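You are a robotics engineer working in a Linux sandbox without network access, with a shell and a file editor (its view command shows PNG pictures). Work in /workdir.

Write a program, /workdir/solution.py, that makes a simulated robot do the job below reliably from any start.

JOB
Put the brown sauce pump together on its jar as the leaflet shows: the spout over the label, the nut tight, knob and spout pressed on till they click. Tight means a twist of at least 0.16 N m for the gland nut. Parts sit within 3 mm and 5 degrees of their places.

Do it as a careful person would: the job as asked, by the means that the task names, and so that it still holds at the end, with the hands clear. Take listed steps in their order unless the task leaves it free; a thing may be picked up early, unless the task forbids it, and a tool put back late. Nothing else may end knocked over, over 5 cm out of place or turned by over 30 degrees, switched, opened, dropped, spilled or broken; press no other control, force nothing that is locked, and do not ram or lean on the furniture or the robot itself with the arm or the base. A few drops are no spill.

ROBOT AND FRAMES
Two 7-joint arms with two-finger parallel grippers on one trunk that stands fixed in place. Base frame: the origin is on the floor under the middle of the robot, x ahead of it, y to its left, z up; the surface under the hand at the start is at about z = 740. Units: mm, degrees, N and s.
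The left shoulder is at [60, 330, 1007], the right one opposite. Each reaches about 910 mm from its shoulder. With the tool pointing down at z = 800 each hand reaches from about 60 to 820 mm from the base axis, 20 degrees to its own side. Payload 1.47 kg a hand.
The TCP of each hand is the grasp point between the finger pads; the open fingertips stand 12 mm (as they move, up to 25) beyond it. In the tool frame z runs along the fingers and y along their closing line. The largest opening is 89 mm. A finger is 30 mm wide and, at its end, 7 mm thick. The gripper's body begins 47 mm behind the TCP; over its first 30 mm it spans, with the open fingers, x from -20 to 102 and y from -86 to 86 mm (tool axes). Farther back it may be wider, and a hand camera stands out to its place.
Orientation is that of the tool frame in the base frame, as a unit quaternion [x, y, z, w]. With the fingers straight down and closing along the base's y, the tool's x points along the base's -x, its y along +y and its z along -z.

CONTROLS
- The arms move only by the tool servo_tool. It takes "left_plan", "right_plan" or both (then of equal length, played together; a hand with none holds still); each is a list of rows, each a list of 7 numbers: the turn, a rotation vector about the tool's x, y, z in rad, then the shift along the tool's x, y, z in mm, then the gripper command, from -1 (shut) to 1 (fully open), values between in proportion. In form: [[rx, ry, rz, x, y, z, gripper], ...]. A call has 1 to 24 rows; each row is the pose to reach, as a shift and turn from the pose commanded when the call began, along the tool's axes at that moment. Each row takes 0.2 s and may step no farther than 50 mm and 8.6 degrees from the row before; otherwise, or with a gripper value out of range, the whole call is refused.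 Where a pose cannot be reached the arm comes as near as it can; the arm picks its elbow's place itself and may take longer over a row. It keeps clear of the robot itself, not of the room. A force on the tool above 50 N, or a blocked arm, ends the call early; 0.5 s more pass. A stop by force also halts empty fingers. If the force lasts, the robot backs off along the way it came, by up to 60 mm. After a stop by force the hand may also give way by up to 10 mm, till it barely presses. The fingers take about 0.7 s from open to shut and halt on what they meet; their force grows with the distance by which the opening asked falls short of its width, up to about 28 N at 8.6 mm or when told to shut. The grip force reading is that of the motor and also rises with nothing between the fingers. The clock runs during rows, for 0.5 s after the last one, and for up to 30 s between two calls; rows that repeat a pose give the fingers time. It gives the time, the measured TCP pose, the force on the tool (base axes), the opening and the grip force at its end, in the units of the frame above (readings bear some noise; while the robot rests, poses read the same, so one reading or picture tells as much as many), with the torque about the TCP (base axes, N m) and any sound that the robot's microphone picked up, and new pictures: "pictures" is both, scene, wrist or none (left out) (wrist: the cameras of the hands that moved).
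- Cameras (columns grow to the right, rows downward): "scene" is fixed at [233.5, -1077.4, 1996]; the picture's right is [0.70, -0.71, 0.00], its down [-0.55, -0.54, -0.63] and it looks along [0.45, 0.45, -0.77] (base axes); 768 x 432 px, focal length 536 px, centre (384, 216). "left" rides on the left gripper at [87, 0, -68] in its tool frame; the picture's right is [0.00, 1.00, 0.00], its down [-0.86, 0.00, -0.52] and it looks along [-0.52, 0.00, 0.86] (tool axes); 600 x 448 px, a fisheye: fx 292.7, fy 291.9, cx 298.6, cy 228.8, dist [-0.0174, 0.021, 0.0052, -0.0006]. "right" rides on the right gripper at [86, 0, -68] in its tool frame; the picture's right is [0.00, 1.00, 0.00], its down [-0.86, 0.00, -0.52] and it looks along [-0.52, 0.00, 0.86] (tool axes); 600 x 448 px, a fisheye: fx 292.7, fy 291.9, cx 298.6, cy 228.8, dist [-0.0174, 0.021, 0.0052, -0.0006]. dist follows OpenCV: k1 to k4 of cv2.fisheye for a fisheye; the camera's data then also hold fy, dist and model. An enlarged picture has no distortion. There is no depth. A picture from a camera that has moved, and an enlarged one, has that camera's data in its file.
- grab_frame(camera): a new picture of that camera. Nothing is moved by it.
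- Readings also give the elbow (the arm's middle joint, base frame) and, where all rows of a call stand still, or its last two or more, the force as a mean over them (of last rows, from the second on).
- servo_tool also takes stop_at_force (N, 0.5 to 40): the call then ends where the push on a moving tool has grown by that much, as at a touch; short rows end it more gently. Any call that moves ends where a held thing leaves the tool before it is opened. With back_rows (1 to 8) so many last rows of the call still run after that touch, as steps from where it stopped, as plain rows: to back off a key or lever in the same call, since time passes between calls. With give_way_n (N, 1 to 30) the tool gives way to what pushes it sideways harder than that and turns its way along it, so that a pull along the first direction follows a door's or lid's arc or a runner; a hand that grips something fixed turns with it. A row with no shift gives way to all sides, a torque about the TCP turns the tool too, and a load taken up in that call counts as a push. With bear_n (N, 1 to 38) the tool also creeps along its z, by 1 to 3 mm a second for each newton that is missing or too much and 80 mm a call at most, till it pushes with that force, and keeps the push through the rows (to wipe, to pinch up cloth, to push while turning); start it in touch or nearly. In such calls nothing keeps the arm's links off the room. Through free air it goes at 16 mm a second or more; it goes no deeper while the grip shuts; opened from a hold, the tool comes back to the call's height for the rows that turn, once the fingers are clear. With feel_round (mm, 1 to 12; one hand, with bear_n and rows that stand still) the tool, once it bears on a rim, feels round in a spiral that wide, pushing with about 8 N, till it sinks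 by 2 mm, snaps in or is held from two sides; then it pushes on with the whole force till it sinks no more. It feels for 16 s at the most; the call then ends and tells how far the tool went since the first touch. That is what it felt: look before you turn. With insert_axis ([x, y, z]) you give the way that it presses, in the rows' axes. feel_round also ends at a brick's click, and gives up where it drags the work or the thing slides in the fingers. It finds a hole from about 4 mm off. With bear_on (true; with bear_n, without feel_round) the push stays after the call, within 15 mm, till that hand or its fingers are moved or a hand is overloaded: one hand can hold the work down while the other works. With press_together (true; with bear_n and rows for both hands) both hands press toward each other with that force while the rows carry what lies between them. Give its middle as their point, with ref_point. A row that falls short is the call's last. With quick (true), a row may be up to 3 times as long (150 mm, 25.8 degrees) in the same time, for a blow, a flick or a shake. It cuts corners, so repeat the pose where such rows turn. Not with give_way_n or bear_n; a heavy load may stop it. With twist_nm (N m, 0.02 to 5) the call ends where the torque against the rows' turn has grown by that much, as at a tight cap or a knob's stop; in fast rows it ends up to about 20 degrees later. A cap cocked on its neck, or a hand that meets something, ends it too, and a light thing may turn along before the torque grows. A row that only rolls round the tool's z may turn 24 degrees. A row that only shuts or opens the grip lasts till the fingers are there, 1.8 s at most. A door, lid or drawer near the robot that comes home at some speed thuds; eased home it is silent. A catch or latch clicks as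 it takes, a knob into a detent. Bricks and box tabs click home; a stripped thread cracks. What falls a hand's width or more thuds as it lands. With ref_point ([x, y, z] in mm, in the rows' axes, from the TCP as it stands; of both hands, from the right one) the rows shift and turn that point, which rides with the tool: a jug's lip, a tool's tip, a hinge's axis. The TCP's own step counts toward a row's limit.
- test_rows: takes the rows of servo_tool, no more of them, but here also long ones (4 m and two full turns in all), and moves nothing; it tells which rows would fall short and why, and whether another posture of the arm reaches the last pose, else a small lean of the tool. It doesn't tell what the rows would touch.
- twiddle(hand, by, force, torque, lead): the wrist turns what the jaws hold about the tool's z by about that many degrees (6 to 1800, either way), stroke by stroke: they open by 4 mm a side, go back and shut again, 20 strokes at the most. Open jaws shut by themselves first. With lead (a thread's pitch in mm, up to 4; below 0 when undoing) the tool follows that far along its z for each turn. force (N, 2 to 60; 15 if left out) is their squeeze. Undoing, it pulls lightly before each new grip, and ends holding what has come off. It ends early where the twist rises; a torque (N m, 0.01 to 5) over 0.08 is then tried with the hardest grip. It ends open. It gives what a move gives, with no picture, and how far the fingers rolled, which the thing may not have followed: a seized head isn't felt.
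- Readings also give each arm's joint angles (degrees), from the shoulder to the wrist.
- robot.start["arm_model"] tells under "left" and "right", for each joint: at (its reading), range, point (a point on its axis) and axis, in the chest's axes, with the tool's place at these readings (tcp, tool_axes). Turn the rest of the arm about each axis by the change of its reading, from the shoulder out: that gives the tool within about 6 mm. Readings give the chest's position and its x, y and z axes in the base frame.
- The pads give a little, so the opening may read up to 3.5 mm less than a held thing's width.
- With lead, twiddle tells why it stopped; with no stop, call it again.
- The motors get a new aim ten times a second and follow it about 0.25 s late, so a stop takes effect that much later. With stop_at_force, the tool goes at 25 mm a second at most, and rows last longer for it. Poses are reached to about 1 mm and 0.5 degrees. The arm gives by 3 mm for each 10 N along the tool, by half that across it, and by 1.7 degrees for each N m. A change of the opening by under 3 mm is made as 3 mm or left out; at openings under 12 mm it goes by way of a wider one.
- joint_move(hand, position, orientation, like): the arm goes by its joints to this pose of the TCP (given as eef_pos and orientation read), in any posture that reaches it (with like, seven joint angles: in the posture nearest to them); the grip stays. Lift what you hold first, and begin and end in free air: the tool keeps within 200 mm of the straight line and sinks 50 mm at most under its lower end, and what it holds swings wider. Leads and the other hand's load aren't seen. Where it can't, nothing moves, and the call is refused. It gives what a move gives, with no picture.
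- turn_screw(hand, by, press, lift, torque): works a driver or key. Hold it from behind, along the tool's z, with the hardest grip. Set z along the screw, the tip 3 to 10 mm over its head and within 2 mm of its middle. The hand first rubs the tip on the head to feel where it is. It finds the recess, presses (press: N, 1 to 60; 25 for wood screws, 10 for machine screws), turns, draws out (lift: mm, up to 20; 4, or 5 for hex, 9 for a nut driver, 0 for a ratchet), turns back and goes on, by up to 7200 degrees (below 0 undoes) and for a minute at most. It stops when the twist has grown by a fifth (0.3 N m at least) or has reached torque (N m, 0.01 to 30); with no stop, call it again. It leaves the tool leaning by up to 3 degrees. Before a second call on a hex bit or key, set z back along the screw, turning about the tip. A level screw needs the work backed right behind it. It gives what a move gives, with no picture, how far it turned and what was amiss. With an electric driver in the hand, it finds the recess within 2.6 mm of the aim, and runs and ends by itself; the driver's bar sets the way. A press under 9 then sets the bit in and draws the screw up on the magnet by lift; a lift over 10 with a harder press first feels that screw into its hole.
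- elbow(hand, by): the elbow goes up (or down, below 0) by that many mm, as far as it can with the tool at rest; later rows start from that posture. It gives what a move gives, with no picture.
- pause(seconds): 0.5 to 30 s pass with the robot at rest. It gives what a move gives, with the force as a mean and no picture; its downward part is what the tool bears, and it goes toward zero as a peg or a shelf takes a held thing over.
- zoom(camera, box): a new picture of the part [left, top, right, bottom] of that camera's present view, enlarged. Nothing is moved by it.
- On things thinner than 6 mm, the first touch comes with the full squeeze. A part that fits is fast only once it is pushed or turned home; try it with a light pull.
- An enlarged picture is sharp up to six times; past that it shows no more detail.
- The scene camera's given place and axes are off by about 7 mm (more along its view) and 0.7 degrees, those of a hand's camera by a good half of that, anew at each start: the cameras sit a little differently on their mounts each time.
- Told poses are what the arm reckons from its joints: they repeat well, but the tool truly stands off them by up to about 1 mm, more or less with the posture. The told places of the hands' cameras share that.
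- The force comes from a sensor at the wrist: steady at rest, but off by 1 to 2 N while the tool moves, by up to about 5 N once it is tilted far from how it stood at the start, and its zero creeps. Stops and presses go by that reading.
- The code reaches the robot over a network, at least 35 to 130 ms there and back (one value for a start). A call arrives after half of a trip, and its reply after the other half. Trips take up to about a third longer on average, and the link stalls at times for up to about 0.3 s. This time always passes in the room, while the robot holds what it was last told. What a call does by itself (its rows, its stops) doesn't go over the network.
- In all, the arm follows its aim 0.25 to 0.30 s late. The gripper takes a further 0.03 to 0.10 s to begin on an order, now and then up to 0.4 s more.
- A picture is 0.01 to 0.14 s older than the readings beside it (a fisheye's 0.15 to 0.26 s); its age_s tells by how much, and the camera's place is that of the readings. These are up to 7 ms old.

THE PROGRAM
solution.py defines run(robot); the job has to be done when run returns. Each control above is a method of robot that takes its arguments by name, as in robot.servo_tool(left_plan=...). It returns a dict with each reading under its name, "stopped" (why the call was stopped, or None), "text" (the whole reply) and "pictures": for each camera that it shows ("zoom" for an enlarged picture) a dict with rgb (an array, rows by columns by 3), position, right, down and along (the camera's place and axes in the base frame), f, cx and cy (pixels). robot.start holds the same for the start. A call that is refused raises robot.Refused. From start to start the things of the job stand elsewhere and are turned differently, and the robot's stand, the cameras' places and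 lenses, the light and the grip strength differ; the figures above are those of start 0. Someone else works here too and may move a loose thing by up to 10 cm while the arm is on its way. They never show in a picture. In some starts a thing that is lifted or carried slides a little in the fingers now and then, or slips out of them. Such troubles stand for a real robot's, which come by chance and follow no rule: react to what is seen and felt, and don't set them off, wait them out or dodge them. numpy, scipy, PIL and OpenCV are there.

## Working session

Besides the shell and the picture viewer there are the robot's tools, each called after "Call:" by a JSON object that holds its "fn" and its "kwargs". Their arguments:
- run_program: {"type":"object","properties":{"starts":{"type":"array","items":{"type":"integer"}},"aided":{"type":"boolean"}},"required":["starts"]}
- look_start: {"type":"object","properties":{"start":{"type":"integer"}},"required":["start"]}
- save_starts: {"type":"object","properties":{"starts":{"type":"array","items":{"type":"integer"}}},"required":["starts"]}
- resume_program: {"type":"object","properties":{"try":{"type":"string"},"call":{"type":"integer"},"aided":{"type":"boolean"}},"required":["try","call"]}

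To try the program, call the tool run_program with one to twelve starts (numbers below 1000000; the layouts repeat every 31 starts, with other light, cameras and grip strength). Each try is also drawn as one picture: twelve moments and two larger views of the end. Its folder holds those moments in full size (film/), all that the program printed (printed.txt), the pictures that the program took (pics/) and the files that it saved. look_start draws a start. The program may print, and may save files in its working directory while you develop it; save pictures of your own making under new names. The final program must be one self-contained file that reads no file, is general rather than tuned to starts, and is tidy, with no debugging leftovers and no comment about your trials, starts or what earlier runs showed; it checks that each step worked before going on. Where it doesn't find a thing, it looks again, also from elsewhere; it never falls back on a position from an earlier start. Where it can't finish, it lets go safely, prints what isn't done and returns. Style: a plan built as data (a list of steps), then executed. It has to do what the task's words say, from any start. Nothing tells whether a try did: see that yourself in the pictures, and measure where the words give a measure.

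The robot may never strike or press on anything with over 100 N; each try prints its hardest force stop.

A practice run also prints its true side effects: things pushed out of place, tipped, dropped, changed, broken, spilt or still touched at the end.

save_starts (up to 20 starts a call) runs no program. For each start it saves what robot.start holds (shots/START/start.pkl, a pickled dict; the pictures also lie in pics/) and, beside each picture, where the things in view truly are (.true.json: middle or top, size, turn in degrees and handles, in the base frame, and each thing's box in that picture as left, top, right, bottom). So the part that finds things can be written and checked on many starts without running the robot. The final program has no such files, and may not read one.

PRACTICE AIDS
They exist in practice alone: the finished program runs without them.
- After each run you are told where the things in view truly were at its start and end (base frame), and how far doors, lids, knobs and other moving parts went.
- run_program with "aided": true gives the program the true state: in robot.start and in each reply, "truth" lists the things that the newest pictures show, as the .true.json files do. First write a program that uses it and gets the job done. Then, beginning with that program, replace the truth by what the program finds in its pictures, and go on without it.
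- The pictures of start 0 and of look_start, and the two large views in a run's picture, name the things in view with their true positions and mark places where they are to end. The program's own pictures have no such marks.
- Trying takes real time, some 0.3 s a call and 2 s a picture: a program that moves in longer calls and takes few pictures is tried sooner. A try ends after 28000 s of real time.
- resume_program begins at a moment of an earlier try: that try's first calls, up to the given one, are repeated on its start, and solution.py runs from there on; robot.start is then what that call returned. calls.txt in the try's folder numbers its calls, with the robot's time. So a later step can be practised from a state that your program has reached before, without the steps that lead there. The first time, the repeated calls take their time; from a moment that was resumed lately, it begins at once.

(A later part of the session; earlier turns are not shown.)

```bash
cd /workdir && sed -n 1,430p dev/d_job.py
```

```text
# ---------------------------------------------------------------- the job

WORK_SPOT = np.array([395.0, 35.0, TABLE])
JAR_YAW = -90.0  # the label faces the robot
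ENTERED = 4.5    # a part that has come this far past a rim is inside it
TWIST = 0.3      # N m on the nut
PRESS = 30.0     # N; the most that a push fit gets
ATTEMPTS = 10
MOUNT_SLACK = np.array([4, 4, 4, 0.5, 0.5, 0.5])

# The offsets by which a part feels round for its opening. The aim is least sure along the camera's view, which is x.
PROBES = sorted((np.array([0.6 * (i + j % 2 / 2), 0.52 * j, 0]) for i in range(-4, 5) for j in range(-3, 4)),
                key=lambda offset: np.hypot(offset[0], 1.6 * offset[1]))[:25]


@dataclass(frozen=True)
class Fitting:
    """How a part goes in. Each place is a host and a point for the part's foot, in that host's frame."""

    seat: tuple         # the place where it belongs
    gates: tuple        # the place of each rim that it has to pass, from the top down
    drop: float = 0.0   # how far above its seat it is let go
    click: bool = False
    sighting: tuple = (0, 0, 45)  # from the first gate to where it is held for aiming


FITTINGS = {
    LID: Fitting((JAR, (0, 0, 87)), [(JAR, (0, 0, 95))], sighting=(0, 110, 45)),
    SEAL: Fitting((LID, (0, 22, 20.3)), [(LID, (0, 22, 28))], drop=4),
    BARREL: Fitting((LID, (0, 22, -69.3)), [(SEAL, (0, 0, 10.5))]),
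    BALL: Fitting((BARREL, (0, 0, 4)), [(BARREL, (0, 0, 115))], drop=108.5),
    SPRING: Fitting((BARREL, (0, 0, 6.3)), [(BARREL, (0, 0, 115))], drop=71),
    PLUNGER: Fitting((BARREL, (0, 0, 66.3)), [(BARREL, (0, 0, 115))]),
    GUIDE: Fitting((BARREL, (0, 0, 107.8)), [(PLUNGER, (0, 0, 99)), (BARREL, (0, 0, 115))]),
    NUT: Fitting((LID, (0, 22, 26)), [(PLUNGER, (0, 0, 63))], sighting=(0, 0, 115)),
    KNOB: Fitting((PLUNGER, (0, 0, 87)), [(PLUNGER, (0, 0, 99))], click=True, sighting=(0, 0, 55)),
    SPOUT: Fitting((LID, (0, -40, 13.4)), [(LID, (0, -40, 23.8))], click=True, sighting=(-30, 0, 70)),
}
SUNK = (BALL, SPRING)         # the parts that drop to the bottom of the barrel
TIGHT_NUT = Pose([0, 22, 20])  # in the lid's frame


class Job:
    def __init__(self, robot):
        self.robot = robot
        self.left, self.right = Hand(robot, "left"), Hand(robot, "right")
        self.poses = {}    # where each thing was last known to be
        self.astray = {}   # the parts that may lie anyhow, with the point at which they were let go or lost
        self.built = []    # the jar and what has been put on it
        self.depth = None  # the x of the table's near edge and of the leaflet's foot
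        self.balked = []   # the grips that the hand was stopped on its way to
        self.to_click = {part for part, fitting in FITTINGS.items() if fitting.click}
        self.setbacks = 0  # in the present step; choices vary more with each

    # ---- room to move

    def others(self, hand):
        """Points all over the known things that a hand does not hold."""
        return np.vstack([pose(thing.points) for thing, pose in self.poses.items() if thing is not hand.part])

    def skyline(self, hand, *poses):
        """The height at which a hand, with what it holds, passes over everything."""
        return max(self.others(hand)[:, 2].max(), 860.0) + 22.0 + max(hand.hang(pose) for pose in poses)

    def floor(self, points):
        """The height of the table, board or lid under each point."""
        levels = np.full(len(points), TABLE)
        for thing in (PEG_BOARD, DRYING_BOARD, *self.built[1:2]):
            for shape in thing.shapes:
                levels[shape.outside(self.poses[thing].inverse()(points)) < 1.5] = self.poses[thing].p[2] + shape.top
        return levels

    def room(self, points, *ignored):
        """The least distance from the points to the known things and to the leaflet, which leans away."""
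        gaps = [(self.depth[1] + (points[:, 2] - TABLE) / 3 - points[:, 0]).min()]
        for thing, pose in self.poses.items():
            if thing not in ignored:
                gaps.append(thing.gap(pose.inverse()(points)).min())
        return min(gaps)

    def low_route(self, hand, target):
        """The way for a held part: rising no sooner and no farther than the things on the way ask for."""
        things, own = self.others(hand), hand.points
        things = things[things[:, 2] > TABLE + 22]
        line, route, height = hand.line(hand.aim, target, 19, 9.5), [], hand.aim.p[2]
        for here, ahead in zip([hand.aim] + line, line):
            offsets = own @ ahead.R.T
            radii, distances = np.hypot(*offsets[:, :2].T), np.hypot(*(things - here.p)[:, :2].T)
            order = np.argsort(distances)
            tops = np.maximum.accumulate(np.r_[TABLE + 20, things[order, 2]])[np.searchsorted(distances[order], radii + 35)]
            needed = (tops - offsets[:, 2] + 15 + 0.2 * np.minimum(radii, 100)).max()
            if needed > max(height, here.p[2]):
                route.append(hand.raised(here, needed))
            height = max(height, needed)
            route.append(hand.raised(ahead, height))
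        return route

    def travel(self, hand, target):
        """Goes up, across, and down to the target."""
        if hand.part:
            hand.move(*self.low_route(hand, target), target)
        else:
            height = max(self.skyline(hand, hand.aim, target), min(hand.aim.p[2], target.p[2]))
            hand.move(*(hand.raised(pose, height) for pose in [hand.aim] + hand.line(hand.aim, target, 115, 21)), target)

    def park(self, hand):
        place = hand.above([380, 400 * hand.side], 1050)
        if hand.aim.distance(place) > 10:
            self.travel(hand, place)
        if hand.twisted:
            with suppress(self.robot.Refused):
                hand.unwind(place)

    def partner(self, hand):
        return self.right if hand is self.left else self.left

    def take_turn(self, hand):
        """Gives one hand the room."""
        self.park(self.partner(hand))
        if hand.twisted:
            self.park(hand)
        return hand

    def hand_for(self, point):
        return self.take_turn(self.left if point[1] > 60 else self.right)

    def hover(self, hand, pose):
        """Goes to a pose for looking, or as much higher as the things below ask for."""
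        pose = hand.within_reach(pose)
        while self.room(pose(hand.outline(hand.opening)), hand.part) < 15:
            pose = hand.within_reach(pose.shifted(10 * UP))
        self.travel(hand, pose)

    # ---- finding things

    def screens(self, thing, hand=None):
        """What may hide a thing from a hand's camera."""
        others = [(other.shapes, self.poses[other]) for other in self.built if other is not thing]
        return others + ([(hand.part.shapes, hand.pose * hand.hold)] if hand and hand.part else [])

    def note(self, thing, pose):
        """Records a thing's pose; what rides on it goes along."""
        riders = [part for part, (board, _) in HOMES.items() if board is thing and part not in self.built]
        if thing in self.built[:2]:
            riders = self.built
        change = pose * self.poses[thing].inverse()
        for rider in riders:
            self.poses[rider] = change * self.poses[rider]
        self.poses[thing] = pose
        self.astray.pop(thing, None)

    def recognise(self, hand, thing, guess):
        """The pose of a thing near the guess, from a close look where the hand stands; None if it isn't there."""
        view = hand.look(guess([0, 0, thing.height / 2]), max(thing.radius, thing.height / 2) + 25)
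        screens = self.screens(thing, hand)
        yaws = np.arange(-8, 9, 2) if thing.period else [0]
        slack = hand.doubt + [2, 2, 1 if thing.radius > 50 else 0, thing.wobble, thing.wobble, 2 if thing.period else 0]
        options = []
        for score, pose in sweep(thing, view, guess.turned(yaws), 20, 1.5 if thing.period else 1.0, 2, screens):
            fit = fit_edges(thing.shapes, pose, [view], slack, (2.2 if thing.period else 1.6) + hand.doubt[2] / 3, screens)
            if fit.support >= thing.support and not thing.belied(fit.pose, view):
                options.append((score + fit.support - 0.01 * min(apart(fit.pose.p, guess.p), 5), fit.pose))
        return best(options) if options else None

    def inspect(self, hand, thing, guess):
        yaw = guess.yaw - 90 if thing is SPOUT else hand.easy_yaw(guess.p)
        height = max(guess.p[2] + thing.height + 80, 885, self.skyline(hand, pointing_down(guess.p)) if hand.part else 0)
        self.hover(hand, pointing_down([*guess.p[:2], height], yaw) * Pose([-20, 0, 0]))
        return self.recognise(hand, thing, guess)

    def candidates(self, hand, thing):
        """Likely poses of a thing: where it was, and then what views of the surroundings suggest."""
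        yield self.poses[thing]
        for shift in ([-40, 0, 0], [-40, 90 * hand.side, 0], [-120, -50 * hand.side, 0]):
            last = self.poses[thing]
            self.hover(hand, hand.above(last.p + shift, 1060))
            view = hand.look()
            yaws = np.arange(-45, 46, 4) if thing.period else [0]
            for _, pose in sweep(thing, view, last.turned(yaws), 140, np.clip(thing.radius / 10, 1.5, 5), 2, self.screens(thing, hand)):
                yield pose

    def find(self, hand, thing):
        for guess in self.candidates(hand, thing):
            pose = self.inspect(hand, thing, guess)
            if pose:
                self.note(thing, pose)
                return pose
        raise Setback(f"the {thing.name} is not to be seen")

    def survey(self):
        """Finds the boards, the jar and the barrel from above."""
        shift = np.r_[np.random.uniform(-40, 40, 2), 0] if self.poses else np.zeros(3)
        views = {}
        for hand, y in ((self.left, 330), (self.right, -160)):
            hand.opening = hand.FULL_OPENING
            hand.unwind(pointing_down(shift + [500, y, 1130], 10 * hand.side))
            views[hand] = hand.look()
        board_yaws = np.arange(-135, -44, 3)
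        self.poses = {}
        for thing, hands, middle, radius, yaws, step in (
                (DRYING_BOARD, [self.left], [640, 310], 200, board_yaws, 6),
                (PEG_BOARD, [self.right], [630, -160], 200, board_yaws, 6),
                (JAR, [self.left, self.right], [630, 80], 200, np.arange(0, 180, 5), 5),
                (BARREL, [self.left], [470, 400], 230, [0], 2.5)):
            found = [result for hand in hands for result in sweep(thing, views[hand], Pose([*middle, TABLE]).turned(yaws), radius, step, 1)]
            if not found:
                raise Setback(f"the {thing.name} is not to be seen")
            self.poses[thing] = best(found)
        for part, (board, home) in HOMES.items():
            self.poses[part] = self.poses[board] * home
        self.depth = self.poses[DRYING_BOARD].p[0] + np.array([-430.0, 175.0])

    def true_camera(self, thing):
        """Measures how a camera sits on its hand, by looking at a round thing from five sides."""
        hand = self.hand_for(self.poses[thing].p)
        hand.opening = hand.FULL_OPENING
        told, level = hand.mount, self.poses[thing].p[2]
        start = self.poses[thing] = upright([*self.find(hand, thing).p[:2], level])
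        top = UP * thing.height
        views, spots, x = [], [], np.zeros(8)

        def residuals(x):
            misses = [(view.pixels(start.p + top + [*x[6:], 0], told.nudged(x[:6])) - spot)
                      * np.linalg.norm(view.eye - start.p - top) / view.lens["f"] for view, spot in zip(views, spots)]
            return np.r_[np.concatenate(misses) / 0.4, x[:6] / MOUNT_SLACK]

        for turned, height, sideways in ((0, 140, 0), (0, 40, 0), (90, 100, 60), (180, 140, 0), (180, 40, 0)):
            place = start.shifted([*x[6:], 0])
            tool = pointing_down(place.p + top + UP * height, hand.easy_yaw(place.p) + turned * hand.side)
            hand.move(hand.within_reach(tool * Pose([0, sideways, 0])))
            view = hand.look(place.p + top, 40)
            view.mount = told.nudged(x[:6])
            found = sweep(thing, view, [place], 22, 1.0, 1)
            if not found:
                raise Setback(f"the {thing.name} is no longer in its place")
            views.append(view)
            spots.append(view.pixels(found[0][1].p + top))
            x = least_squares(residuals, x).x
        views[0].mount = told.nudged(x[:6])
        fit = fit_edges(thing.shapes, start.shifted([*x[6:], 0]), views, [2, 2, 0, 0, 0, 0], 1.2, mount_slack=MOUNT_SLACK)
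        if fit.support < thing.support or np.abs(residuals(x)[:-6]).max() > 5:
            raise Setback(f"the views of the {thing.name} don't agree")
        hand.mount, hand.doubt, self.poses[thing] = views[0].mount, np.zeros(6), fit.pose

    # ---- parts that are not where they were

    def overview(self, point):
        hand = self.hand_for(point)
        hand.opening = hand.FULL_OPENING
        self.hover(hand, hand.above(point, 1050))
        return hand.look()

    def see_board(self, board):
        """Measures anew where a board lies."""
        last = self.poses[board]
        view = self.overview(last.p)
        for _, pose in sweep(board, view, last.turned(range(-45, 46, 3)), 120, 5, 1):
            fit = fit_edges(board.shapes, pose, [view], [5, 5, 0, 0, 0, 3], 6)
            if fit.support > board.support:
                self.note(board, fit.pose)

    def leads(self, view, part):
        """Where a view shows something that is not accounted for and might be the part, the likeliest first."""
        for thing, pose in self.poses.items():
            if thing is not part:
                view.discount(pose(thing.points), 3)
                view.discount(pose(thing.marks), 9)
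        span = np.arange(-220, 221, 4.0)
        grid = np.array([[x, y, 0] for x in span for y in span]) + [*view.eye[:2], 0]
        near, far = max(self.depth[0], 210), self.depth[1]
        grid = grid[(near < grid[:, 0]) & (grid[:, 0] < far)]
        grid[:, 2] = self.floor(grid)
        jar = self.poses[JAR].inverse()
        grid = grid[view.sees(grid) & ~hidden(JAR.shapes, jar(grid), jar(view.eye))]
        strengths, leads = view.sample(view.corners(), view.pixels(grid))[:, 0], []
        for _ in range(5):
            k = strengths.argmax()
            slope = (view.eye - grid[k]) * [1, 1, 0] / (view.eye - grid[k])[2]
            rests = [pose.shifted(slope * (pose(part.middle) - grid[k])[2])
                     for tilt in part.rests for pose in part.resting(grid[k], tilt)]
            for score, pose in sweep(part, view, rests, part.size + 4, np.clip(part.size / 15, 1.5, 4), 1):
                leads.append((score * strengths[k], pose(part.middle)))
            strengths[np.linalg.norm(grid - grid[k], axis=1) < max(part.size, 20)] = 0
        return sorted((lead for lead in leads if lead[1][0] > near), key=lambda lead: -lead[0])

    def identify(self, part, point, views, expected):
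        """The pose of a part near a point, however it lies, from close views; None if it isn't there."""
        levels = np.unique(self.floor(point + np.vstack([ring(0.7 * part.size, 0), [0, 0, 0]])))
        screens, spin, options = self.screens(part), 0 if part is BALL else 6, []

        def refine(pose, views, rise, lean, reach=2.5):
            return fit_edges(part.shapes, pose, views, [3, 3, rise, lean, lean, spin], reach, screens, part.middle)

        for order in (views, views[::-1]):
            starts = [pose for pose in expected if apart(pose(part.middle), point) < 25 and order is views]
            askew = [pose.turned_about(part.middle, turn([0, 0, heading]) @ [0, tilt, 0])
                     for pose in starts for tilt in (0, 12, 25, 40, 155) for heading in range(0, 360, 30 if tilt else 360)]
            starts += [pose for _, pose in sweep(part, order[0], askew, 15, 1.5, 4, screens)] if askew else []
            for level, tilt in product(levels, part.rests):
                rests = part.resting(np.r_[point[:2], level], tilt)
                found = sweep(part, order[0], rests, 20, max(part.size / 45, 1.5), 3 if rests[1:] else 2, screens)
                starts += [pose for _, pose in found]
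            for pose in starts:
                options.append((0.0, refine(pose, views, 0, 0)))
                if part is not BALL:
                    fit = refine(refine(refine(pose, order[:1], 1, 6).pose, order[:2], 6, 6, 3.0).pose, views, 6, 6)
                    points = fit.pose(part.points)
                    options.append((0.05 + 0.01 * min(abs((points[:, 2] - self.floor(points)).min()), 10), fit))
        for _, fit in sorted(options, key=lambda option: option[1].count * (0.3 + option[0] - option[1].support)):
            seated = part.mismatch(fit.pose, self.seat(part)) < 8  # its host's edges look much like its own there
            needed = part.support * (1.05 if seated else 0.55 if part is SPRING else 0.78)
            unhidden = sum(len(shown_edges(part.shapes, fit.pose, view, 1.5)[0]) for view in views)
            if fit.support > needed and (seated or fit.count > 0.45 * unhidden) and not all(part.belied(fit.pose, view) for view in views):
                return fit.pose
        return None

    def examine(self, part, point, expected, again=False):
        """Looks for a part near a point from four sides."""
        hand = self.hand_for(point)
        hand.opening = hand.FULL_OPENING
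        views = []
        for turned in (0, 20, 80, 100):
            tool = pointing_down(point + UP * (95 + 0.6 * part.height), hand.easy_yaw(point) + turned * hand.side)
            self.hover(hand, tool * Pose([-20, 0, 0]))
            views.append(hand.look(point, part.size + 25))
        pose = self.identify(part, point, views, expected)
        if pose and apart(pose(part.middle), point) > 18 and not again:  # seen only at the pictures' edge
            return self.examine(part, pose(part.middle), expected, again=True)
        return pose

    def places_to_try(self, part, start, expected):
        """Where a part may have got to from a point: a place that it fits into, or whatever views of the table suggest."""
        if part in self.astray:
            yield from (pose(part.middle) for pose in expected if apart(pose(part.middle), start) < 30)
        weaker = []
        for station in [start] + sorted(product((380, 600), (-330, -110, 130, 380)), key=lambda s: apart(s, start)):
            leads = self.leads(self.overview(station[:2] + np.random.uniform(-8, 8, 2) * self.setbacks), part)
            yield from (point for merit, point in leads[:2] if merit > 0.1)
            weaker += leads
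        yield from (point for _, point in sorted(weaker, key=lambda lead: -lead[0])[:16])

    def search(self, part):
        """Finds a part that has fallen or has been moved."""
        start = self.astray.get(part, self.poses[part].p)
        expected, tried = [self.poses[part], self.seat(part), *(self.place(*gate) for gate in FITTINGS[part].gates)], []
        if part in SUNK and self.lies_in_barrel(self.hand_for(self.seat(part).p), part):
            return self.seat(part)
        for point in self.places_to_try(part, start, expected):
            if all(apart(point, other) > 12 for other in tried):
                tried.append(point)
                with suppress(Setback):
                    if pose := self.examine(part, point, expected):
                        return pose
        raise Setback(f"the {part.name} is not to be seen")

    def locate(self, part):
        """Looks for a loose part: where it was, where its board has got to, and then everywhere."""
        def in_place():
            hand = self.hand_for(self.poses[part].p)
            hand.opening = part.opening
            return self.inspect(hand, part, self.poses[part])

        pose = None if part in self.astray else in_place()
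        if not pose:
            for board in (DRYING_BOARD, PEG_BOARD):
                self.see_board(board)
            self.find(self.hand_for(self.poses[JAR].p), self.base)
            pose = None if part in self.astray else in_place()
        self.note(part, pose or self.search(part))
        return self.poses[part]

    # ---- the jar

    def jar_route(self, jar):
        """The poses by which the jar slides out from between the boards, to a spot where it can be turned."""
        rim = JAR.shapes[0].outline(10.0)[0] @ jar.R.T
        spots = [WORK_SPOT + [x, y, 0] for x in range(-20, 41, 10) for y in range(-80, 121, 10)]
        spot = max(spots, key=lambda p: min(self.room(p[None], JAR) - JAR.radius, 25) - 0.1 * apart(p, WORK_SPOT))
        bends = [(jar.p + spot) / 2 + [x, y, 0] for x in (-30, 0, 30) for y in range(-90, 91, 15)]

        def merit(bend):
            way = np.r_[np.linspace(jar.p, bend, 8)[1:], np.linspace(bend, spot, 8)]
            return min(self.room((way[:, None] + rim).reshape(-1, 3), JAR), 15) - 0.02 * apart(bend, (jar.p + spot) / 2)

        return [Pose(p, jar.R) for p in (max(bends, key=merit), spot)]

    def slide_jar(self, route, spins):
        """Takes the jar by a wall, slides it along the route and turns it by one of the spins."""
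        jar, options = self.poses[JAR], []
        for hand in (self.left, self.right):
            for wall, yaw in (([50, 0], 90), ([-50, 0], 90), ([0, 65], 0), ([0, -65], 0)):
                for grip in (jar * pointing_down([*wall, 90], yaw + flip) for flip in (0, 180)):
                    for spin in spins:
                        swept = hand.bearing(route[-1].p) - hand.bearing(jar.p)
                        extent = max(abs(hand.winding(grip) + turned) for turned in (0, -swept, spin - swept))
                        merit = min(hand.reach_left(grip), 60) - 0.05 * extent - 3 * max(extent - 125, 0)
                        options.append((merit, (hand, jar.inverse() * grip, spin)))
        hand, grip, spin = best(options)
        self.take_turn(hand)
        hand.opening = 30
        jar = self.find(hand, JAR)
        self.close_on(hand, JAR, jar * grip, 40)
        way = [pose * grip for pose in (jar, *route)]
        way += [route[-1].nudged([0, 0, 0, 0, 0, spin * share]) * grip for share in np.linspace(0, 1, 13)[1:]]
        hand.move(*(pose.shifted(UP) for pose in way), step=15, swing=5)
        self.let_go(hand, 40)

    def shows_label(self, hand):
        """Whether the label is on the jar's side toward the robot."""
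        jar = self.poses[JAR]
        self.hover(hand, hand.above(jar([0, -95, 0]), TABLE + 160))
        view = hand.look(jar([0, -67, 50]), 70)

        def brightness(xs, zs):
            return view.brightness(jar([[x, -67.3, z] for x in xs for z in zs]))

        return brightness(range(-25, 26, 5), range(35, 66, 5)) < 0.7 * brightness(range(-35, 36, 5), (10, 14, 82, 86))

    def bring_jar(self):
        """Stands the jar where both hands reach it, with its label toward the robot."""
        for _ in range(6):
            hand = self.hand_for(self.poses[JAR].p)
            hand.opening = hand.FULL_OPENING
            jar = self.find(hand, JAR)
            spin = wrap(JAR_YAW - jar.yaw, 180)
            jar = self.poses[JAR] = upright(jar.p, JAR_YAW - spin)
            route = self.jar_route(jar)
            if apart(jar.p, route[-1].p) > 25 or abs(spin) > 10:
```

```bash
cd /workdir && sed -n 431,900p dev/d_job.py
```

```text
                self.slide_jar(route, [spin])
                continue
            labelled = self.shows_label(hand)
            if self.find(hand, JAR).distance(jar) > 6:
                continue
            if labelled:
                self.built = [JAR]
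                return
            self.slide_jar(route[-1:], [spin + 180, spin - 180])
        raise Setback("the jar does not stand with its label to the front")

    # ---- taking and letting go

    def ease(self, hand, part, tool):
        """How well a hand can take a part at a pose: within its reach, and clear of the other things."""
        outline = np.vstack([tool(hand.outline(part.opening)), tool(hand.outline(part.width))])
        room = self.room(outline, part, PEG_BOARD, DRYING_BOARD, LID)
        sunk = max((self.floor(outline) + 1 - outline[:, 2]).max(), 0)
        across = (-hand.side * tool([[0, 0, 0], [0, 0, -247]])[:, 1]).max()  # toward the other arm
        tried = sum(np.exp(-tool.distance(grip) / 20) for grip in self.balked)
        return (3 * min(hand.reach_left(tool.shifted(35 * UP)), 12) + 2 * min(room, 10) + 8 * min(room - 1, 0) - 8 * sunk
                - 3 * max(abs(hand.winding(tool)) - 145, 0) - 3 * max(across - 170, 0) - 50 * tried
                + np.random.uniform(0, 2 * self.setbacks))

    def best_grip(self, hand, part):
        """The tool's pose for taking a standing part by its top, leaning only as far as the reach asks for."""
        pose, options = self.poses[part], []
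        tips = pose(part.tips)
        for turned, along in product([0] if part is SPOUT else range(0, 281, 20), (0, -9, 9)):
            yaw = -90 if part is SPOUT else hand.easy_yaw(tips) + turned * hand.side - pose.yaw
            for lean in sorted(range(-27, 28, 3), key=abs):
                tool = pose * leaning(part.tips, yaw, lean) * Pose([along, 0, -fingertip(part.width)])
                tool = tool.shifted(UP * 15 * abs(np.sin(np.radians(lean))))
                options.append((self.ease(hand, part, tool) - 0.3 * abs(lean) - 0.03 * turned - 2 * abs(along), tool))
                if hand.reach_left(tool.shifted(35 * UP)) > 12:
                    break
        return best(options)

    def righting_lean(self, hand, part, tool, hold, slack=3.0):
        """The lean that stands a held part up, or else lays it from its head on its side, or else leaves it as it is."""
        present = np.degrees(np.arctan2(tool.R[2, 0], -tool.R[2, 2]))
        wanted = np.degrees(np.arctan2(hold.R[0, 2], -hold.R[2, 2]))
        if not hand.suits(part, hold):
            return present
        if hand.LEANS[0] - slack <= wanted <= hand.LEANS[1] + slack:
            return wanted
        return hand.LEANS[1] if abs(wrap(wanted - present)) > 135 else present

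    def side_grip(self, part):
        """The hand and pose for taking a fallen part, so that leaning the hand stands it up or comes nearest to that."""
        pose, options = self.poses[part], []
        turns = range(0, 360, 30) if pose.tilt > 165 else (0, 180)
        for hand, turned, lean, along in product((self.left, self.right), turns, range(-28, 29, 7), (-7, 0, 6, 11)):
            tool = leaning(pose([0, 0, part.waist]), pose.heading + turned, lean) * Pose([-along, 0, 10 - fingertip(part.width)])
            fingers = tool(hand.outline(part.width))
            short = np.clip((self.floor(fingers) + 1.5 - fingers[:, 2]).max() / np.cos(np.radians(lean)), 0, 12)
            tool = tool * Pose([0, 0, -short])
            hold = tool.inverse() * pose
            righted = leaning([0, 0, 0], 0, self.righting_lean(hand, part, tool, hold, slack=1.0))
            fall = (righted * hold)(part.points)[:, 2].min() - righted(hand.outline(part.width))[:, 2].min()
            merit = -0.4 * (righted * hold).tilt - 0.8 * max(fall, 0) - 6 * max(short - 5, 0) - 0.4 * abs(along) - 0.1 * abs(lean)
            options.append((merit + 0.02 * hand.side * pose.p[1] + self.ease(hand, part, tool), (hand, tool)))
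        return best(options)

    def close_on(self, hand, thing, grip, height):
        """Comes down on a thing from this height and shuts the fingers on it."""
        self.hover(hand, grip.shifted(UP * height))
        if not hand.move(hand.within_reach(grip.shifted(UP * height)), grip.shifted(2 * UP), step=5, stop_at_force=5):
            self.balked.append(grip)
            raise Setback(f"the hand met something above the {thing.name}")
        hand.settle(grip)
        opening = hand.opening
        if thing.soft:  # fingers that shut fast ride up over rubber
            for width in np.arange(2 * thing.radius + 3, thing.width + 3, -6):
                hand.open_to(width)
        hand.open_to(0)
        if not thing.width - 4 < hand.width < thing.width + 10:
            hand.open_to(opening)
            raise Setback(f"the fingers missed the {thing.name}")
        hand.part, hand.hold, hand.clicked = thing, hand.pose.inverse() * self.poses[thing], False

    def tamp(self, part):
        """Presses with shut fingers across a ring that lies askew in its seat."""
        seat, pose = self.seat(part), self.poses[part]
        hand = self.hand_for(seat.p)
        hand.opening = 0
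        yaw = hand.easy_yaw(seat.p) + hand.side * (hand.side * (pose.heading - hand.easy_yaw(seat.p)) % 180)
        tool = pointing_down((seat.p + pose.p) / 2 * [1, 1, 0] + UP * (seat.p[2] + part.height + fingertip(0)), yaw)
        self.hover(hand, tool.shifted(40 * UP))
        hand.move(tool.shifted(-2 * UP), step=2.5, stop_at_force=8)
        hand.move(tool.shifted(40 * UP), step=15)

    def pick(self, part):
        """Takes a part, first standing it up if it has fallen over. Gives the hand, or None if the part is home."""
        for number in range(6):
            pose = self.locate(part)
            if self.seated(part, pose) and part not in self.to_click:
                return None
            self.astray[part] = pose(part.middle)  # until it is in its seat
            if part.soft and not number and part.mismatch(pose, self.seat(part)) < 11:
                self.tamp(part)
                continue
            if pose.tilt < (8 if part.soft else FALLEN):
                hand = self.hand_for(pose.p)
                hand.opening = part.opening
                self.close_on(hand, part, self.best_grip(hand, part), part.height - part.tips[2] + 17)
                if not self.seated(part, pose):
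                    hand.shift(pose.R @ UP * 30, step=8)
                return hand
            hand, grip = self.side_grip(part)
            self.take_turn(hand).opening = part.opening
            self.close_on(hand, part, grip, 45)
            if part is SPOUT and self.righting_lean(hand, part, grip, hand.hold) > 45:
                return hand
            self.set_down(hand)
        raise Setback(f"the {part.name} does not stay on its feet")

    def let_go(self, hand, way):
        """Opens the fingers and draws them back."""
        part = hand.part
        self.poses[part], hand.part = hand.pose * hand.hold, None
        hand.open_to(part.opening)
        hand.move(hand.within_reach(hand.aim * Pose([0, 0, -way])), step=15)

    def free_spot(self, hand):
        """The tool's pose for putting the held part on the table: standing if the hold allows it, else handy to take again."""
        part, options = hand.part, []
        lean = self.righting_lean(hand, part, hand.aim, hand.hold)
        if part is SPOUT and lean > 45:  # it can't stand on the table
            lean -= part.rests[1]
        if hand.suits(part, hand.hold):
            taker, spots = hand, product(range(340, 461, 30), range(130 * hand.side, 421 * hand.side, 30 * hand.side))
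        else:
            taker, spots = self.partner(hand), product(range(500, 621, 30), range(-80, 161, 30))
        for spot, yaw in product(spots, [90 * hand.side] if lean > 30 else range(0, 360, 30)):
            tool = leaning([*spot, TABLE], yaw, lean)
            tool = tool.shifted(UP * hand.hang(tool))
            pose = tool * hand.hold
            awkward = abs(wrap((pose.heading if pose.tilt > FALLEN else yaw) - taker.easy_yaw(spot)))
            room = min(self.room(tool(hand.points), part), spot[0] - self.depth[0] - 30, 70)
            options.append((room + self.ease(hand, part, tool.shifted(5 * UP)) - 0.2 * awkward - 0.05 * abs(spot[1]), tool))
        return best(options)

    def set_down(self, hand):
        part, tool = hand.part, self.free_spot(hand)
        hand.move(*self.low_route(hand, Pose(tool.p + 50 * UP, turn([0, 0, tool.yaw - hand.aim.yaw]) @ hand.aim.R)))
        self.travel(hand, tool.shifted(50 * UP))
        if hand.move(tool.shifted(4 * UP), step=3, stop_at_force=8):
            hand.move(tool.shifted(-8 * UP), step=1.2, stop_at_force=3)
        self.astray[part] = (hand.pose * hand.hold)(part.middle)
        self.let_go(hand, 50)

    # ---- putting a part in

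    @property
    def base(self):
        """What the work is measured from: the jar, or the lid once that is on."""
        return self.built[:2][-1]

    def place(self, host, point):
        return self.poses[host] * Pose(point)

    def seat(self, part):
        return self.place(*FITTINGS[part].seat)

    def seated(self, part, pose):
        """Whether a part at this pose is in its seat, or needs no more than a push."""
        return part.mismatch(pose, self.seat(part)) < (6 if FITTINGS[part].click else 2.5)

    def tool_for(self, hand, foot):
        """The tool's pose that holds the part upright with its foot at a point, turned as the jar is."""
        if hand.part.period:
            return upright(foot, self.poses[self.base].yaw) * hand.hold.inverse()
        return upright(foot, hand.easy_yaw(foot) - hand.hold.inverse().yaw) * hand.hold.inverse()

    def see_held(self, hand):
        """How the part sits in the fingers. It is taken to have slid only where the picture says so."""
        part, last = hand.part, hand.hold
        if part.soft:
            return Fit(last, part.support, 0)
        view = hand.look((hand.pose * last)(part.middle), part.size + 10)
        view.tool = Pose()
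        spin, pivot = 1.0 if part.period else 0.0, last.inverse()([0, 0, 15])
        rolls = (0, -7, 7) if part is LID else range(-30, 31, 6) if part is SPOUT and last.tilt < 135 else [0]
        fit = fit_edges(part.shapes, last, [view], [1, 0.3, 0.03, *part.rocks, spin], 1.6 + part.rocks[0] / 3, pivot=pivot)
        for _ in range(2):
            if fit.support > part.support + 0.2:
                break
            starts = [last.turned_about(pivot, [0, swing, 0]).shifted(-slide * hand.pose.R[2]) * upright([0, 0, 0], roll)
                      for slide, swing, roll in product((0, 4, 8), (0, -5, 5), rolls)]
            slack = [2, 0.3, 2, 3 * spin + part.rocks[0], 3, 3 * spin]
            other = plainest(fit_edges(part.shapes, start, [view], slack, 3.0, pivot=pivot) for start in starts)
            if other.support < fit.support + 0.05 + min(0.03 * part.mismatch(other.pose, fit.pose), 0.1):
                break
            fit, last = other, other.pose
        return fit

    def see_built(self, hand, part, pose, point, radius):
        """The fit of a built part round one of its points. The rod may lean any way till the guide holds it."""
        view = hand.look(pose(point), radius)
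        starts, slack = [pose], [1, 1, 0.05, part.wobble, part.wobble, 2 if part.period and radius > part.radius else 0]
        if part is PLUNGER:
            leans = [np.zeros(3)] if GUIDE in self.built else [np.zeros(3), *ring(3.5, 0)]
            starts, slack = [self.seat(part).nudged([0, 0, 0, *lean]) for lean in leans], [0.5, 0.5, 0, 2, 2, 0]
        return plainest(fit_edges(part.shapes, start, [view], slack, 2.5 if part is PLUNGER else 2.0, self.screens(part, hand))
                        for start in starts)

    def take_aim(self, hand):
        """Holds the part above its opening, and looks at both."""
        fitting = FITTINGS[hand.part]
        host, point = fitting.gates[0]
        for _ in range(3):
            foot = self.poses[host](point) + np.multiply(fitting.sighting, [1, hand.side, 1])
            self.travel(hand, self.tool_for(hand, foot))
            held = self.see_held(hand)
            if held.support < 0.8 * hand.part.support:
                raise Setback(f"the {hand.part.name} does not sit in the fingers as it was taken")
            hand.hold, last = held.pose, self.poses[self.base]
            self.note(self.base, self.recognise(hand, self.base, last) or self.find(hand, self.base))
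            if apart(last.p, self.poses[self.base].p) < 8:
                break
        for host, point in fitting.gates:
            if host is not JAR:
                self.poses[host] = self.see_built(hand, host, self.poses[host], point, 32).pose

    def enter(self, hand, mouth, depth):
        """Feels the held part past a rim, touch by touch. Gives the step from the mouth at which it went in."""
        offsets = PROBES + np.random.uniform(-0.3, 0.3, 3) * [1, 1, 0] * min(self.setbacks, 1)
        misses = 0
        for _ in offsets:
            probe = turn([0, 0, hand.aim.yaw]) @ offsets[misses] * (2 if hand.part is LID else 1)
            tool = self.tool_for(hand, mouth + probe)
            hand.settle(tool.shifted(2.5 * UP), 0.25)
            free = hand.move(tool.shifted(-depth * UP), step=1.2, stop_at_force=3)
            if free or tool.p[2] - hand.pose.p[2] > min(ENTERED, depth - 0.5):
                return probe
            hand.move(tool.shifted(2.5 * UP))
            held = self.see_held(hand)
            slid = held.support > hand.part.support + 0.15 and held.pose.distance(hand.hold) > 1.5
            hand.hold, misses = (held.pose, 0) if slid else (hand.hold, misses + 1)
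        raise Setback(f"the {hand.part.name} does not go in")

    def press_home(self, hand):
        """Pushes down, yielding sideways, till a click is heard or the push reaches its limit."""
        hand.rest()
        idle = hand.force
        for _ in range(12):
            if hand.clicked or hand.force[2] - idle[2] > PRESS:
                break
            hand.shift(hand.GIVE * (hand.force - idle) * [1, 1, 0] - 2 * UP, step=1.5)
        if hand.clicked:
            self.to_click.remove(hand.part)

    def lies_in_barrel(self, hand, part):
        """Looks straight down the barrel, where the ball and then the spring each darken a wider ring of the floor."""
        barrel = self.poses[BARREL]
        tool = hand.above(barrel.p, barrel.p[2] + BARREL.height + 40)
        self.hover(hand, tool.shifted((barrel.p - tool(hand.mount.p)) * [1, 1, 0]))
        view = hand.look(barrel(BARREL.middle), 10)
        fit = fit_edges(BARREL.shapes, barrel, [view], [1, 1, 0, 0, 0, 0], 2.2, self.screens(BARREL))
        shades = [view.brightness(fit.pose(ring(radius, 4))) for radius in (part.radius - 1.5, 8.3, 11, 14)]
        return fit.support > BARREL.support and shades[0] < 0.6 * max(shades)

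    def confirm(self, hand, part, seat):
        """Looks whether a part sits in its place, and measures it there."""
        if part in SUNK and self.lies_in_barrel(hand, part):
            return self.note(part, seat)
        for turned in () if part in SUNK else (0, 40):
            yaw = hand.easy_yaw(seat.p) + turned * hand.side
            self.hover(hand, pointing_down(seat([0, 0, part.height + 70]), yaw) * Pose([-20, 0, 0]))
            fit = self.see_built(hand, part, seat, [0, 0, part.height], part.radius + 25)
            if fit.support > 0.9 * part.support and apart(fit.pose.p, seat.p) < 2.8:
                return self.note(part, fit.pose)
        raise Setback(f"the {part.name} does not sit in its place")

    def thread(self, hand):
        """Takes the held part past its rims. Gives the point at which its foot went in."""
        part, fitting = hand.part, FITTINGS[hand.part]
        self.take_aim(hand)
        for number, (host, point) in enumerate(fitting.gates):
            mouth = self.poses[host](point)
            if not number:
                hand.move(self.tool_for(hand, mouth + 25 * UP))
            if not hand.move(self.tool_for(hand, mouth + 7 * UP), step=4, stop_at_force=4):
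                raise Setback(f"the {part.name} has met something on its way")
            foot = mouth + self.enter(hand, mouth, min(mouth[2] - self.seat(part).p[2] - fitting.drop, 7.0))
        return foot

    def insert(self, hand):
        """Takes the held part down to its seat, and lets it go."""
        part, pose = hand.part, hand.pose * hand.hold
        foot = pose.p if self.seated(part, pose) else self.thread(hand)
        seat = self.seat(part)
        hand.move(self.tool_for(hand, [*foot[:2], seat.p[2] + (FITTINGS[part].drop or -1.5)]), step=3, stop_at_force=4)
        if part in self.to_click:
            self.press_home(hand)
        self.let_go(hand, 40)
        self.astray[part] = seat(part.middle)
        if part in self.to_click:
            raise Setback(f"the {part.name} has not clicked")
        self.confirm(hand, part, seat)

    def fit(self, part):
        hand = self.left if self.left.part else self.right if self.right.part else self.pick(part)
        if hand:
            self.insert(hand)
        self.built.append(part)

    def tighten(self):
        """Runs the nut down its thread and then pulls it up, pressing on it so that the jar stands still."""
        hand = self.take_turn(self.right)
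        hand.opening = NUT.opening
        seat = self.find(hand, LID) * TIGHT_NUT
        self.close_on(hand, NUT, hand.above(seat.p, self.poses[NUT].p[2] + NUT.tips[2] + fingertip(NUT.width)), 60)
        hand.part, hand.opening = None, NUT.opening + 5
        for _ in range(3):
            if hand.read(self.robot.twiddle(hand=hand.name, by=1800, lead=2, torque=0.12), 1.0)["stopped"]:
                break
        tight = False
        for _ in range(4):
            hand.move(hand.above(hand.aim.p, hand.aim.p[2]))
            hand.open_to(0)
            stroke = hand.play([hand.aim * Pose(R=turn([0, 0, 2.5 * k])) for k in range(1, 25)], bear_n=12, twist_nm=TWIST)
            tight = "torque" in (stroke["stopped"] or "") and hand.width > NUT.width - 4
            hand.open_to(NUT.opening)
            if tight:
                break
        hand.shift(70 * UP)
        if not tight:
            raise Setback("the nut does not get tight")
        self.confirm(hand, NUT, self.find(hand, LID) * TIGHT_NUT)

    def stand_clear(self):
        for hand in (self.left, self.right):
            self.park(hand)

    def recover(self, start_afresh):
        """Makes ready for another attempt. A part that is still held is kept, or put down to be taken anew."""
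        for hand in (self.left, self.right):
            hand.rest(1.5)
            if hand.part is JAR:
                self.let_go(hand, 40)
            if hand.part and not hand.emptied and start_afresh:
                with suppress(Setback, self.robot.Refused):
                    self.set_down(hand)
            if hand.emptied:
                self.astray[hand.part], hand.part = (hand.pose * hand.hold)(hand.part.middle), None


PLAN = [
    ("look over the table", Job.survey),
    ("true the left camera", Job.true_camera, BARREL),
    ("true the right camera", Job.true_camera, GUIDE),
    ("stand the jar ready", Job.bring_jar),
    ("lay the lid on the jar", Job.fit, LID),
    ("put the seal in the neck", Job.fit, SEAL),
    ("hang the barrel in the seal", Job.fit, BARREL),
    ("drop the ball in the barrel", Job.fit, BALL),
    ("put the spring in the barrel", Job.fit, SPRING),
    ("stand the plunger on the spring", Job.fit, PLUNGER),
    ("slide the guide down the rod", Job.fit, GUIDE),
    ("set the nut on the neck", Job.fit, NUT),
    ("tighten the nut", Job.tighten),
    ("press the knob on", Job.fit, KNOB),
    ("press the spout in", Job.fit, SPOUT),
    ("take the hands away", Job.stand_clear),
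]


def run(robot):
    job = Job(robot)
    for number, (title, action, *arguments) in enumerate(PLAN):
        for job.setbacks in range(ATTEMPTS):
            try:
                action(job, *arguments)
                break
            except (Setback, robot.Refused) as setback:
                print(f"{title}: {setback}")
                with suppress(Setback, robot.Refused):
                    job.recover(start_afresh=job.setbacks % 2 == 1)
        else:
            with suppress(Setback, robot.Refused):
                job.stand_clear()
            print("Not done: " + "; ".join(step[0] for step in PLAN[number:]))
            return
    print("The pump is put together.")
```

```bash
cd /workdir && for i in 2 4 6 7 0; do python3 dev/sm.py 047 $i | cut -c1-190 | head -9; done; cat dev/e32.py; cat dev/q13.py; cat dev/lib.py
```

```text
##### 047_start2
[240 #154] !! DROPPED seal [ 1.8 -2.9 6. ]
[282 #182]    examine v22 seal at [417. 35. 853.] -> none [418.9 37.8 856.4] tilt 4 sup 0.39 n 769 TRUE [420.0, 40.0, 861.0] tilt 67 6s
[364 #231]    examine v32 seal at [491. 19. 745.] -> nothing TRUE [420.0, 40.0, 861.0] tilt 67 0s
[381 #243]    examine v33 seal at [214. -86. 745.] -> nothing TRUE [420.0, 40.0, 861.0] tilt 67 0s
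[381 #243] !! SETBACK the seal is not to be seen
[420 #270]    examine v37 seal at [417. 35. 853.] -> none [417.4 35.9 853. ] tilt 0 sup 0.41 n 779 TRUE [420.0, 40.0, 861.0] tilt 67 6s
[504 #319]    examine v47 seal at [216. -93. 745.] -> nothing TRUE [420.0, 40.0, 861.0] tilt 67 0s
[504 #319] !! SETBACK the seal is not to be seen
##### 047_start4
[186 #124] lay the lid on the jar | held v15 0.48 tilt 2
[196 #133] lay the lid on the jar | held v16 0.50 tilt 1
[277 #206] !! DROPPED seal [-1.9 -2.7 10. ]
[315 #233]    examine v28 seal at [416. 36. 853.] -> none [413.4 34.7 855.8] tilt 170 sup 0.42 n 921 TRUE [414.0, 33.0, 860.0] tilt 79 6s
[378 #268] !! SETBACK the seal is not to be seen
[415 #294]    examine v41 seal at [416. 36. 853.] -> none [415.9 36. 855.9] tilt 16 sup 0.40 n 770 TRUE [414.0, 33.0, 860.0] tilt 79 6s
[479 #329] !! SETBACK the seal is not to be seen
[516 #355]    examine v54 seal at [416. 36. 853.] -> none [417.6 39.8 852.5] tilt 175 sup 0.40 n 926 TRUE [414.0, 33.0, 860.0] tilt 79 6s
##### 047_start6
[246 #162] !! DROPPED seal [ 0.2 -2.1 9. ]
[286 #190]    examine v22 seal at [407. 85. 853.] -> none [406.5 84.7 851.7] tilt 5 sup 0.47 n 778 TRUE [405.0, 82.0, 862.0] tilt 91 6s
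[341 #222] !! SETBACK the seal is not to be seen
[378 #249]    examine v35 seal at [407. 85. 853.] -> none [406.6 85. 850.7] tilt 2 sup 0.53 n 768 TRUE [405.0, 82.0, 862.0] tilt 91 6s
[435 #281] !! SETBACK the seal is not to be seen
[473 #308]    examine v48 seal at [407. 85. 853.] -> none [406.7 85. 850.9] tilt 2 sup 0.53 n 767 TRUE [405.0, 82.0, 862.0] tilt 91 6s
[530 #341] !! SETBACK the seal is not to be seen
[569 #368]    examine v61 seal at [407. 85. 853.] -> none [406.7 84.9 850.9] tilt 2 sup 0.55 n 764 TRUE [405.0, 82.0, 862.0] tilt 91 6s
##### 047_start7
[268 #174] !! DROPPED seal [1.1 0.2 3.6]
[312 #202]    examine v23 seal at [397. 45. 853.] -> OK [396.1 41.4 858.4] tilt 49 sup 0.92 n 817 TRUE [396.0, 42.0, 859.0] tilt 49 6s
[360 #229]    examine v27 seal at [396. 42. 858.] -> OK [396.9 43.4 856.2] tilt 24 sup 0.97 n 711 TRUE [397.0, 44.0, 857.0] tilt 24 7s
[360 #229]    side_grip left yaw 75 hold [ 0. -0. 26.8] lean 0 -> -24
[390 #245] !! SETBACK the fingers missed the seal
[425 #270]    examine v31 seal at [397. 43. 856.] -> none [397.9 45.1 850.1] tilt 11 sup 0.48 n 753 TRUE [394.0, 26.0, 753.0] tilt 0 6s
[491 #305] !! SETBACK the seal is not to be seen
[532 #333]    examine v44 seal at [397. 43. 856.] -> none [398.6 48.5 850.2] tilt 17 sup 0.48 n 667 TRUE [394.0, 26.0, 753.0] tilt 0 6s
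##### 047_start0
[248 #159] !! DROPPED seal [0.6 1.1 6.9]
[288 #187]    examine v22 seal at [418. 45. 854.] -> OK [418. 46.2 853.6] tilt 0 sup 0.91 n 778 TRUE [418.0, 46.0, 852.0] tilt 0 6s
[288 #188] END
   touches 
LATE={}
_aim=Job.take_aim
def take_aim(s,hand):
    _aim(s,hand); part=hand.part
    if not LATE:
        rng=np.random.default_rng(int(s.robot.start['pictures']['scene']['rgb'].sum())+SALT); LATE['x']=0
        for t in ALL[1:11]:
            a=rng.uniform(0,6.3); r=rng.uniform(*RAD); h=rng.uniform(*HEI)
            if rng.uniform()<SHARE.get(KEY[t.name],SHARE.get('*',0)): LATE[t.name]=np.array([r*np.cos(a),r*np.sin(a),h])
        log('LATE',LATE)
    if part.name in LATE:
        off=LATE.pop(part.name); mouth=s.place(*FITTINGS[part].gates[0])
        hand.move(s.tool_for(hand,mouth.p+off+25*UP)); hand.move(s.tool_for(hand,mouth.p+off))
        hand.open_to(part.opening); hand.rest(1); hand.play([hand.aim.shifted(UP*k) for k in (20,40)]); hand.open_to(0)
        log('!! DROPPED',part.name,off); hand.move(hand.aim)
Job.take_aim=take_aim
spy(Job,'tamp',lambda s,r,p:'')
"""offline identify on saved examine views: q13.py glob..."""
for f in ('a_vision','b_hand','c_things','d_job','dbg'): exec(open(f'/workdir/dev/{f}.py').read())
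import pickle,glob,time,sys
np.set_printoptions(suppress=True,precision=1,linewidth=170)
ALL=[JAR,LID,SEAL,BARREL,BALL,SPRING,PLUNGER,GUIDE,NUT,KNOB,SPOUT,PEG_BOARD,DRYING_BOARD]
TH=dict(zip('jar lid seal barrel ball spring plunger guide nut knob spout peg drying'.split(),ALL)); by={t.name:t for t in ALL}
for g in sys.argv[1:]:
  for f in sorted(glob.glob('/workdir/runs/'+g)):
    vs,n,pt,poses,built,T=pickle.load(open(f,'rb')); views=[View(l,Pose(**t),Pose(**m),w) for l,t,m,w in vs]
    j=Job.__new__(Job); j.poses={by[k]:Pose(**p) for k,p in poses.items()}; j.built=[by[k] for k in built]; j.setbacks=0; j.astray={}; part=TH[n]
    exp=[j.poses[part],j.seat(part),*(j.place(*g) for g in FITTINGS[part].gates)]
    t=time.time(); r=j.identify(part,np.array(pt['p']),views,exp); tt=T.get(n)
    near=tt and apart(tt['centre'],pt['p'])<25
    if r or near: print(f[14:-4],'at',np.round(pt['p']),'->',f'{r(part.middle)} tilt {r.tilt:.0f}' if r else None,'TRUE',tt and (tt['centre'],tt['tilt']),'%.0fs'%(time.time()-t),'' if r and tt and apart(r(part.middle),tt['centre'])<4 and abs(r.tilt-tt['tilt'])<8 else '<<<<<',flush=True)
import pickle,glob,time,sys
for f in ('a_vision','c_things','dbg'): exec(open(f'/workdir/dev/{f}.py').read())
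np.set_printoptions(suppress=True,precision=2,linewidth=170)
def kept(f,m):
    lens,tool,w=pickle.load(open(f,'rb'))[:3]; return View(lens,Pose(**tool),m,w)
def tp(T,n):
    t=T[n]; return upright([*t['centre'][:2],t['foot_top_z'][0]],t['yaw'])
ALL=[JAR,LID,SEAL,BARREL,BALL,SPRING,PLUNGER,GUIDE,NUT,KNOB,SPOUT,PEG_BOARD,DRYING_BOARD]
TH=dict(zip('jar lid seal barrel ball spring plunger guide nut knob spout peg drying'.split(),ALL))
def loadv(f):
    vs,n,start,screens,T=pickle.load(open(f,'rb'))
    return [View(l,Pose(**t),Pose(**m),w) for l,t,m,w in vs],n,Pose(**start),[(TH[k].shapes,Pose(**p)) for k,p in screens],T
import json,os
def zoom_of(run,call,hand,width):
    """the View of a zoom call, in the tool's frame"""
    d=f'/workdir/runs/{run}/'; zs=[int(l.split()[0]) for l in open(d+'calls.txt') if 'zoom' in l]
    f=sorted(glob.glob(d+'pics/*_zoom.png'),key=lambda f:int(os.path.basename(f).split('_')[0]))[zs.index(call)]
    lens=json.load(open(f[:-3]+'json')); lens['rgb']=cv2.imread(f)[:,:,::-1].copy()
    m=pickle.load(open(d+'state03.pkl','rb'))['mounts'][hand=='right']
    return View(lens,Pose(),Pose(**m),width)
```

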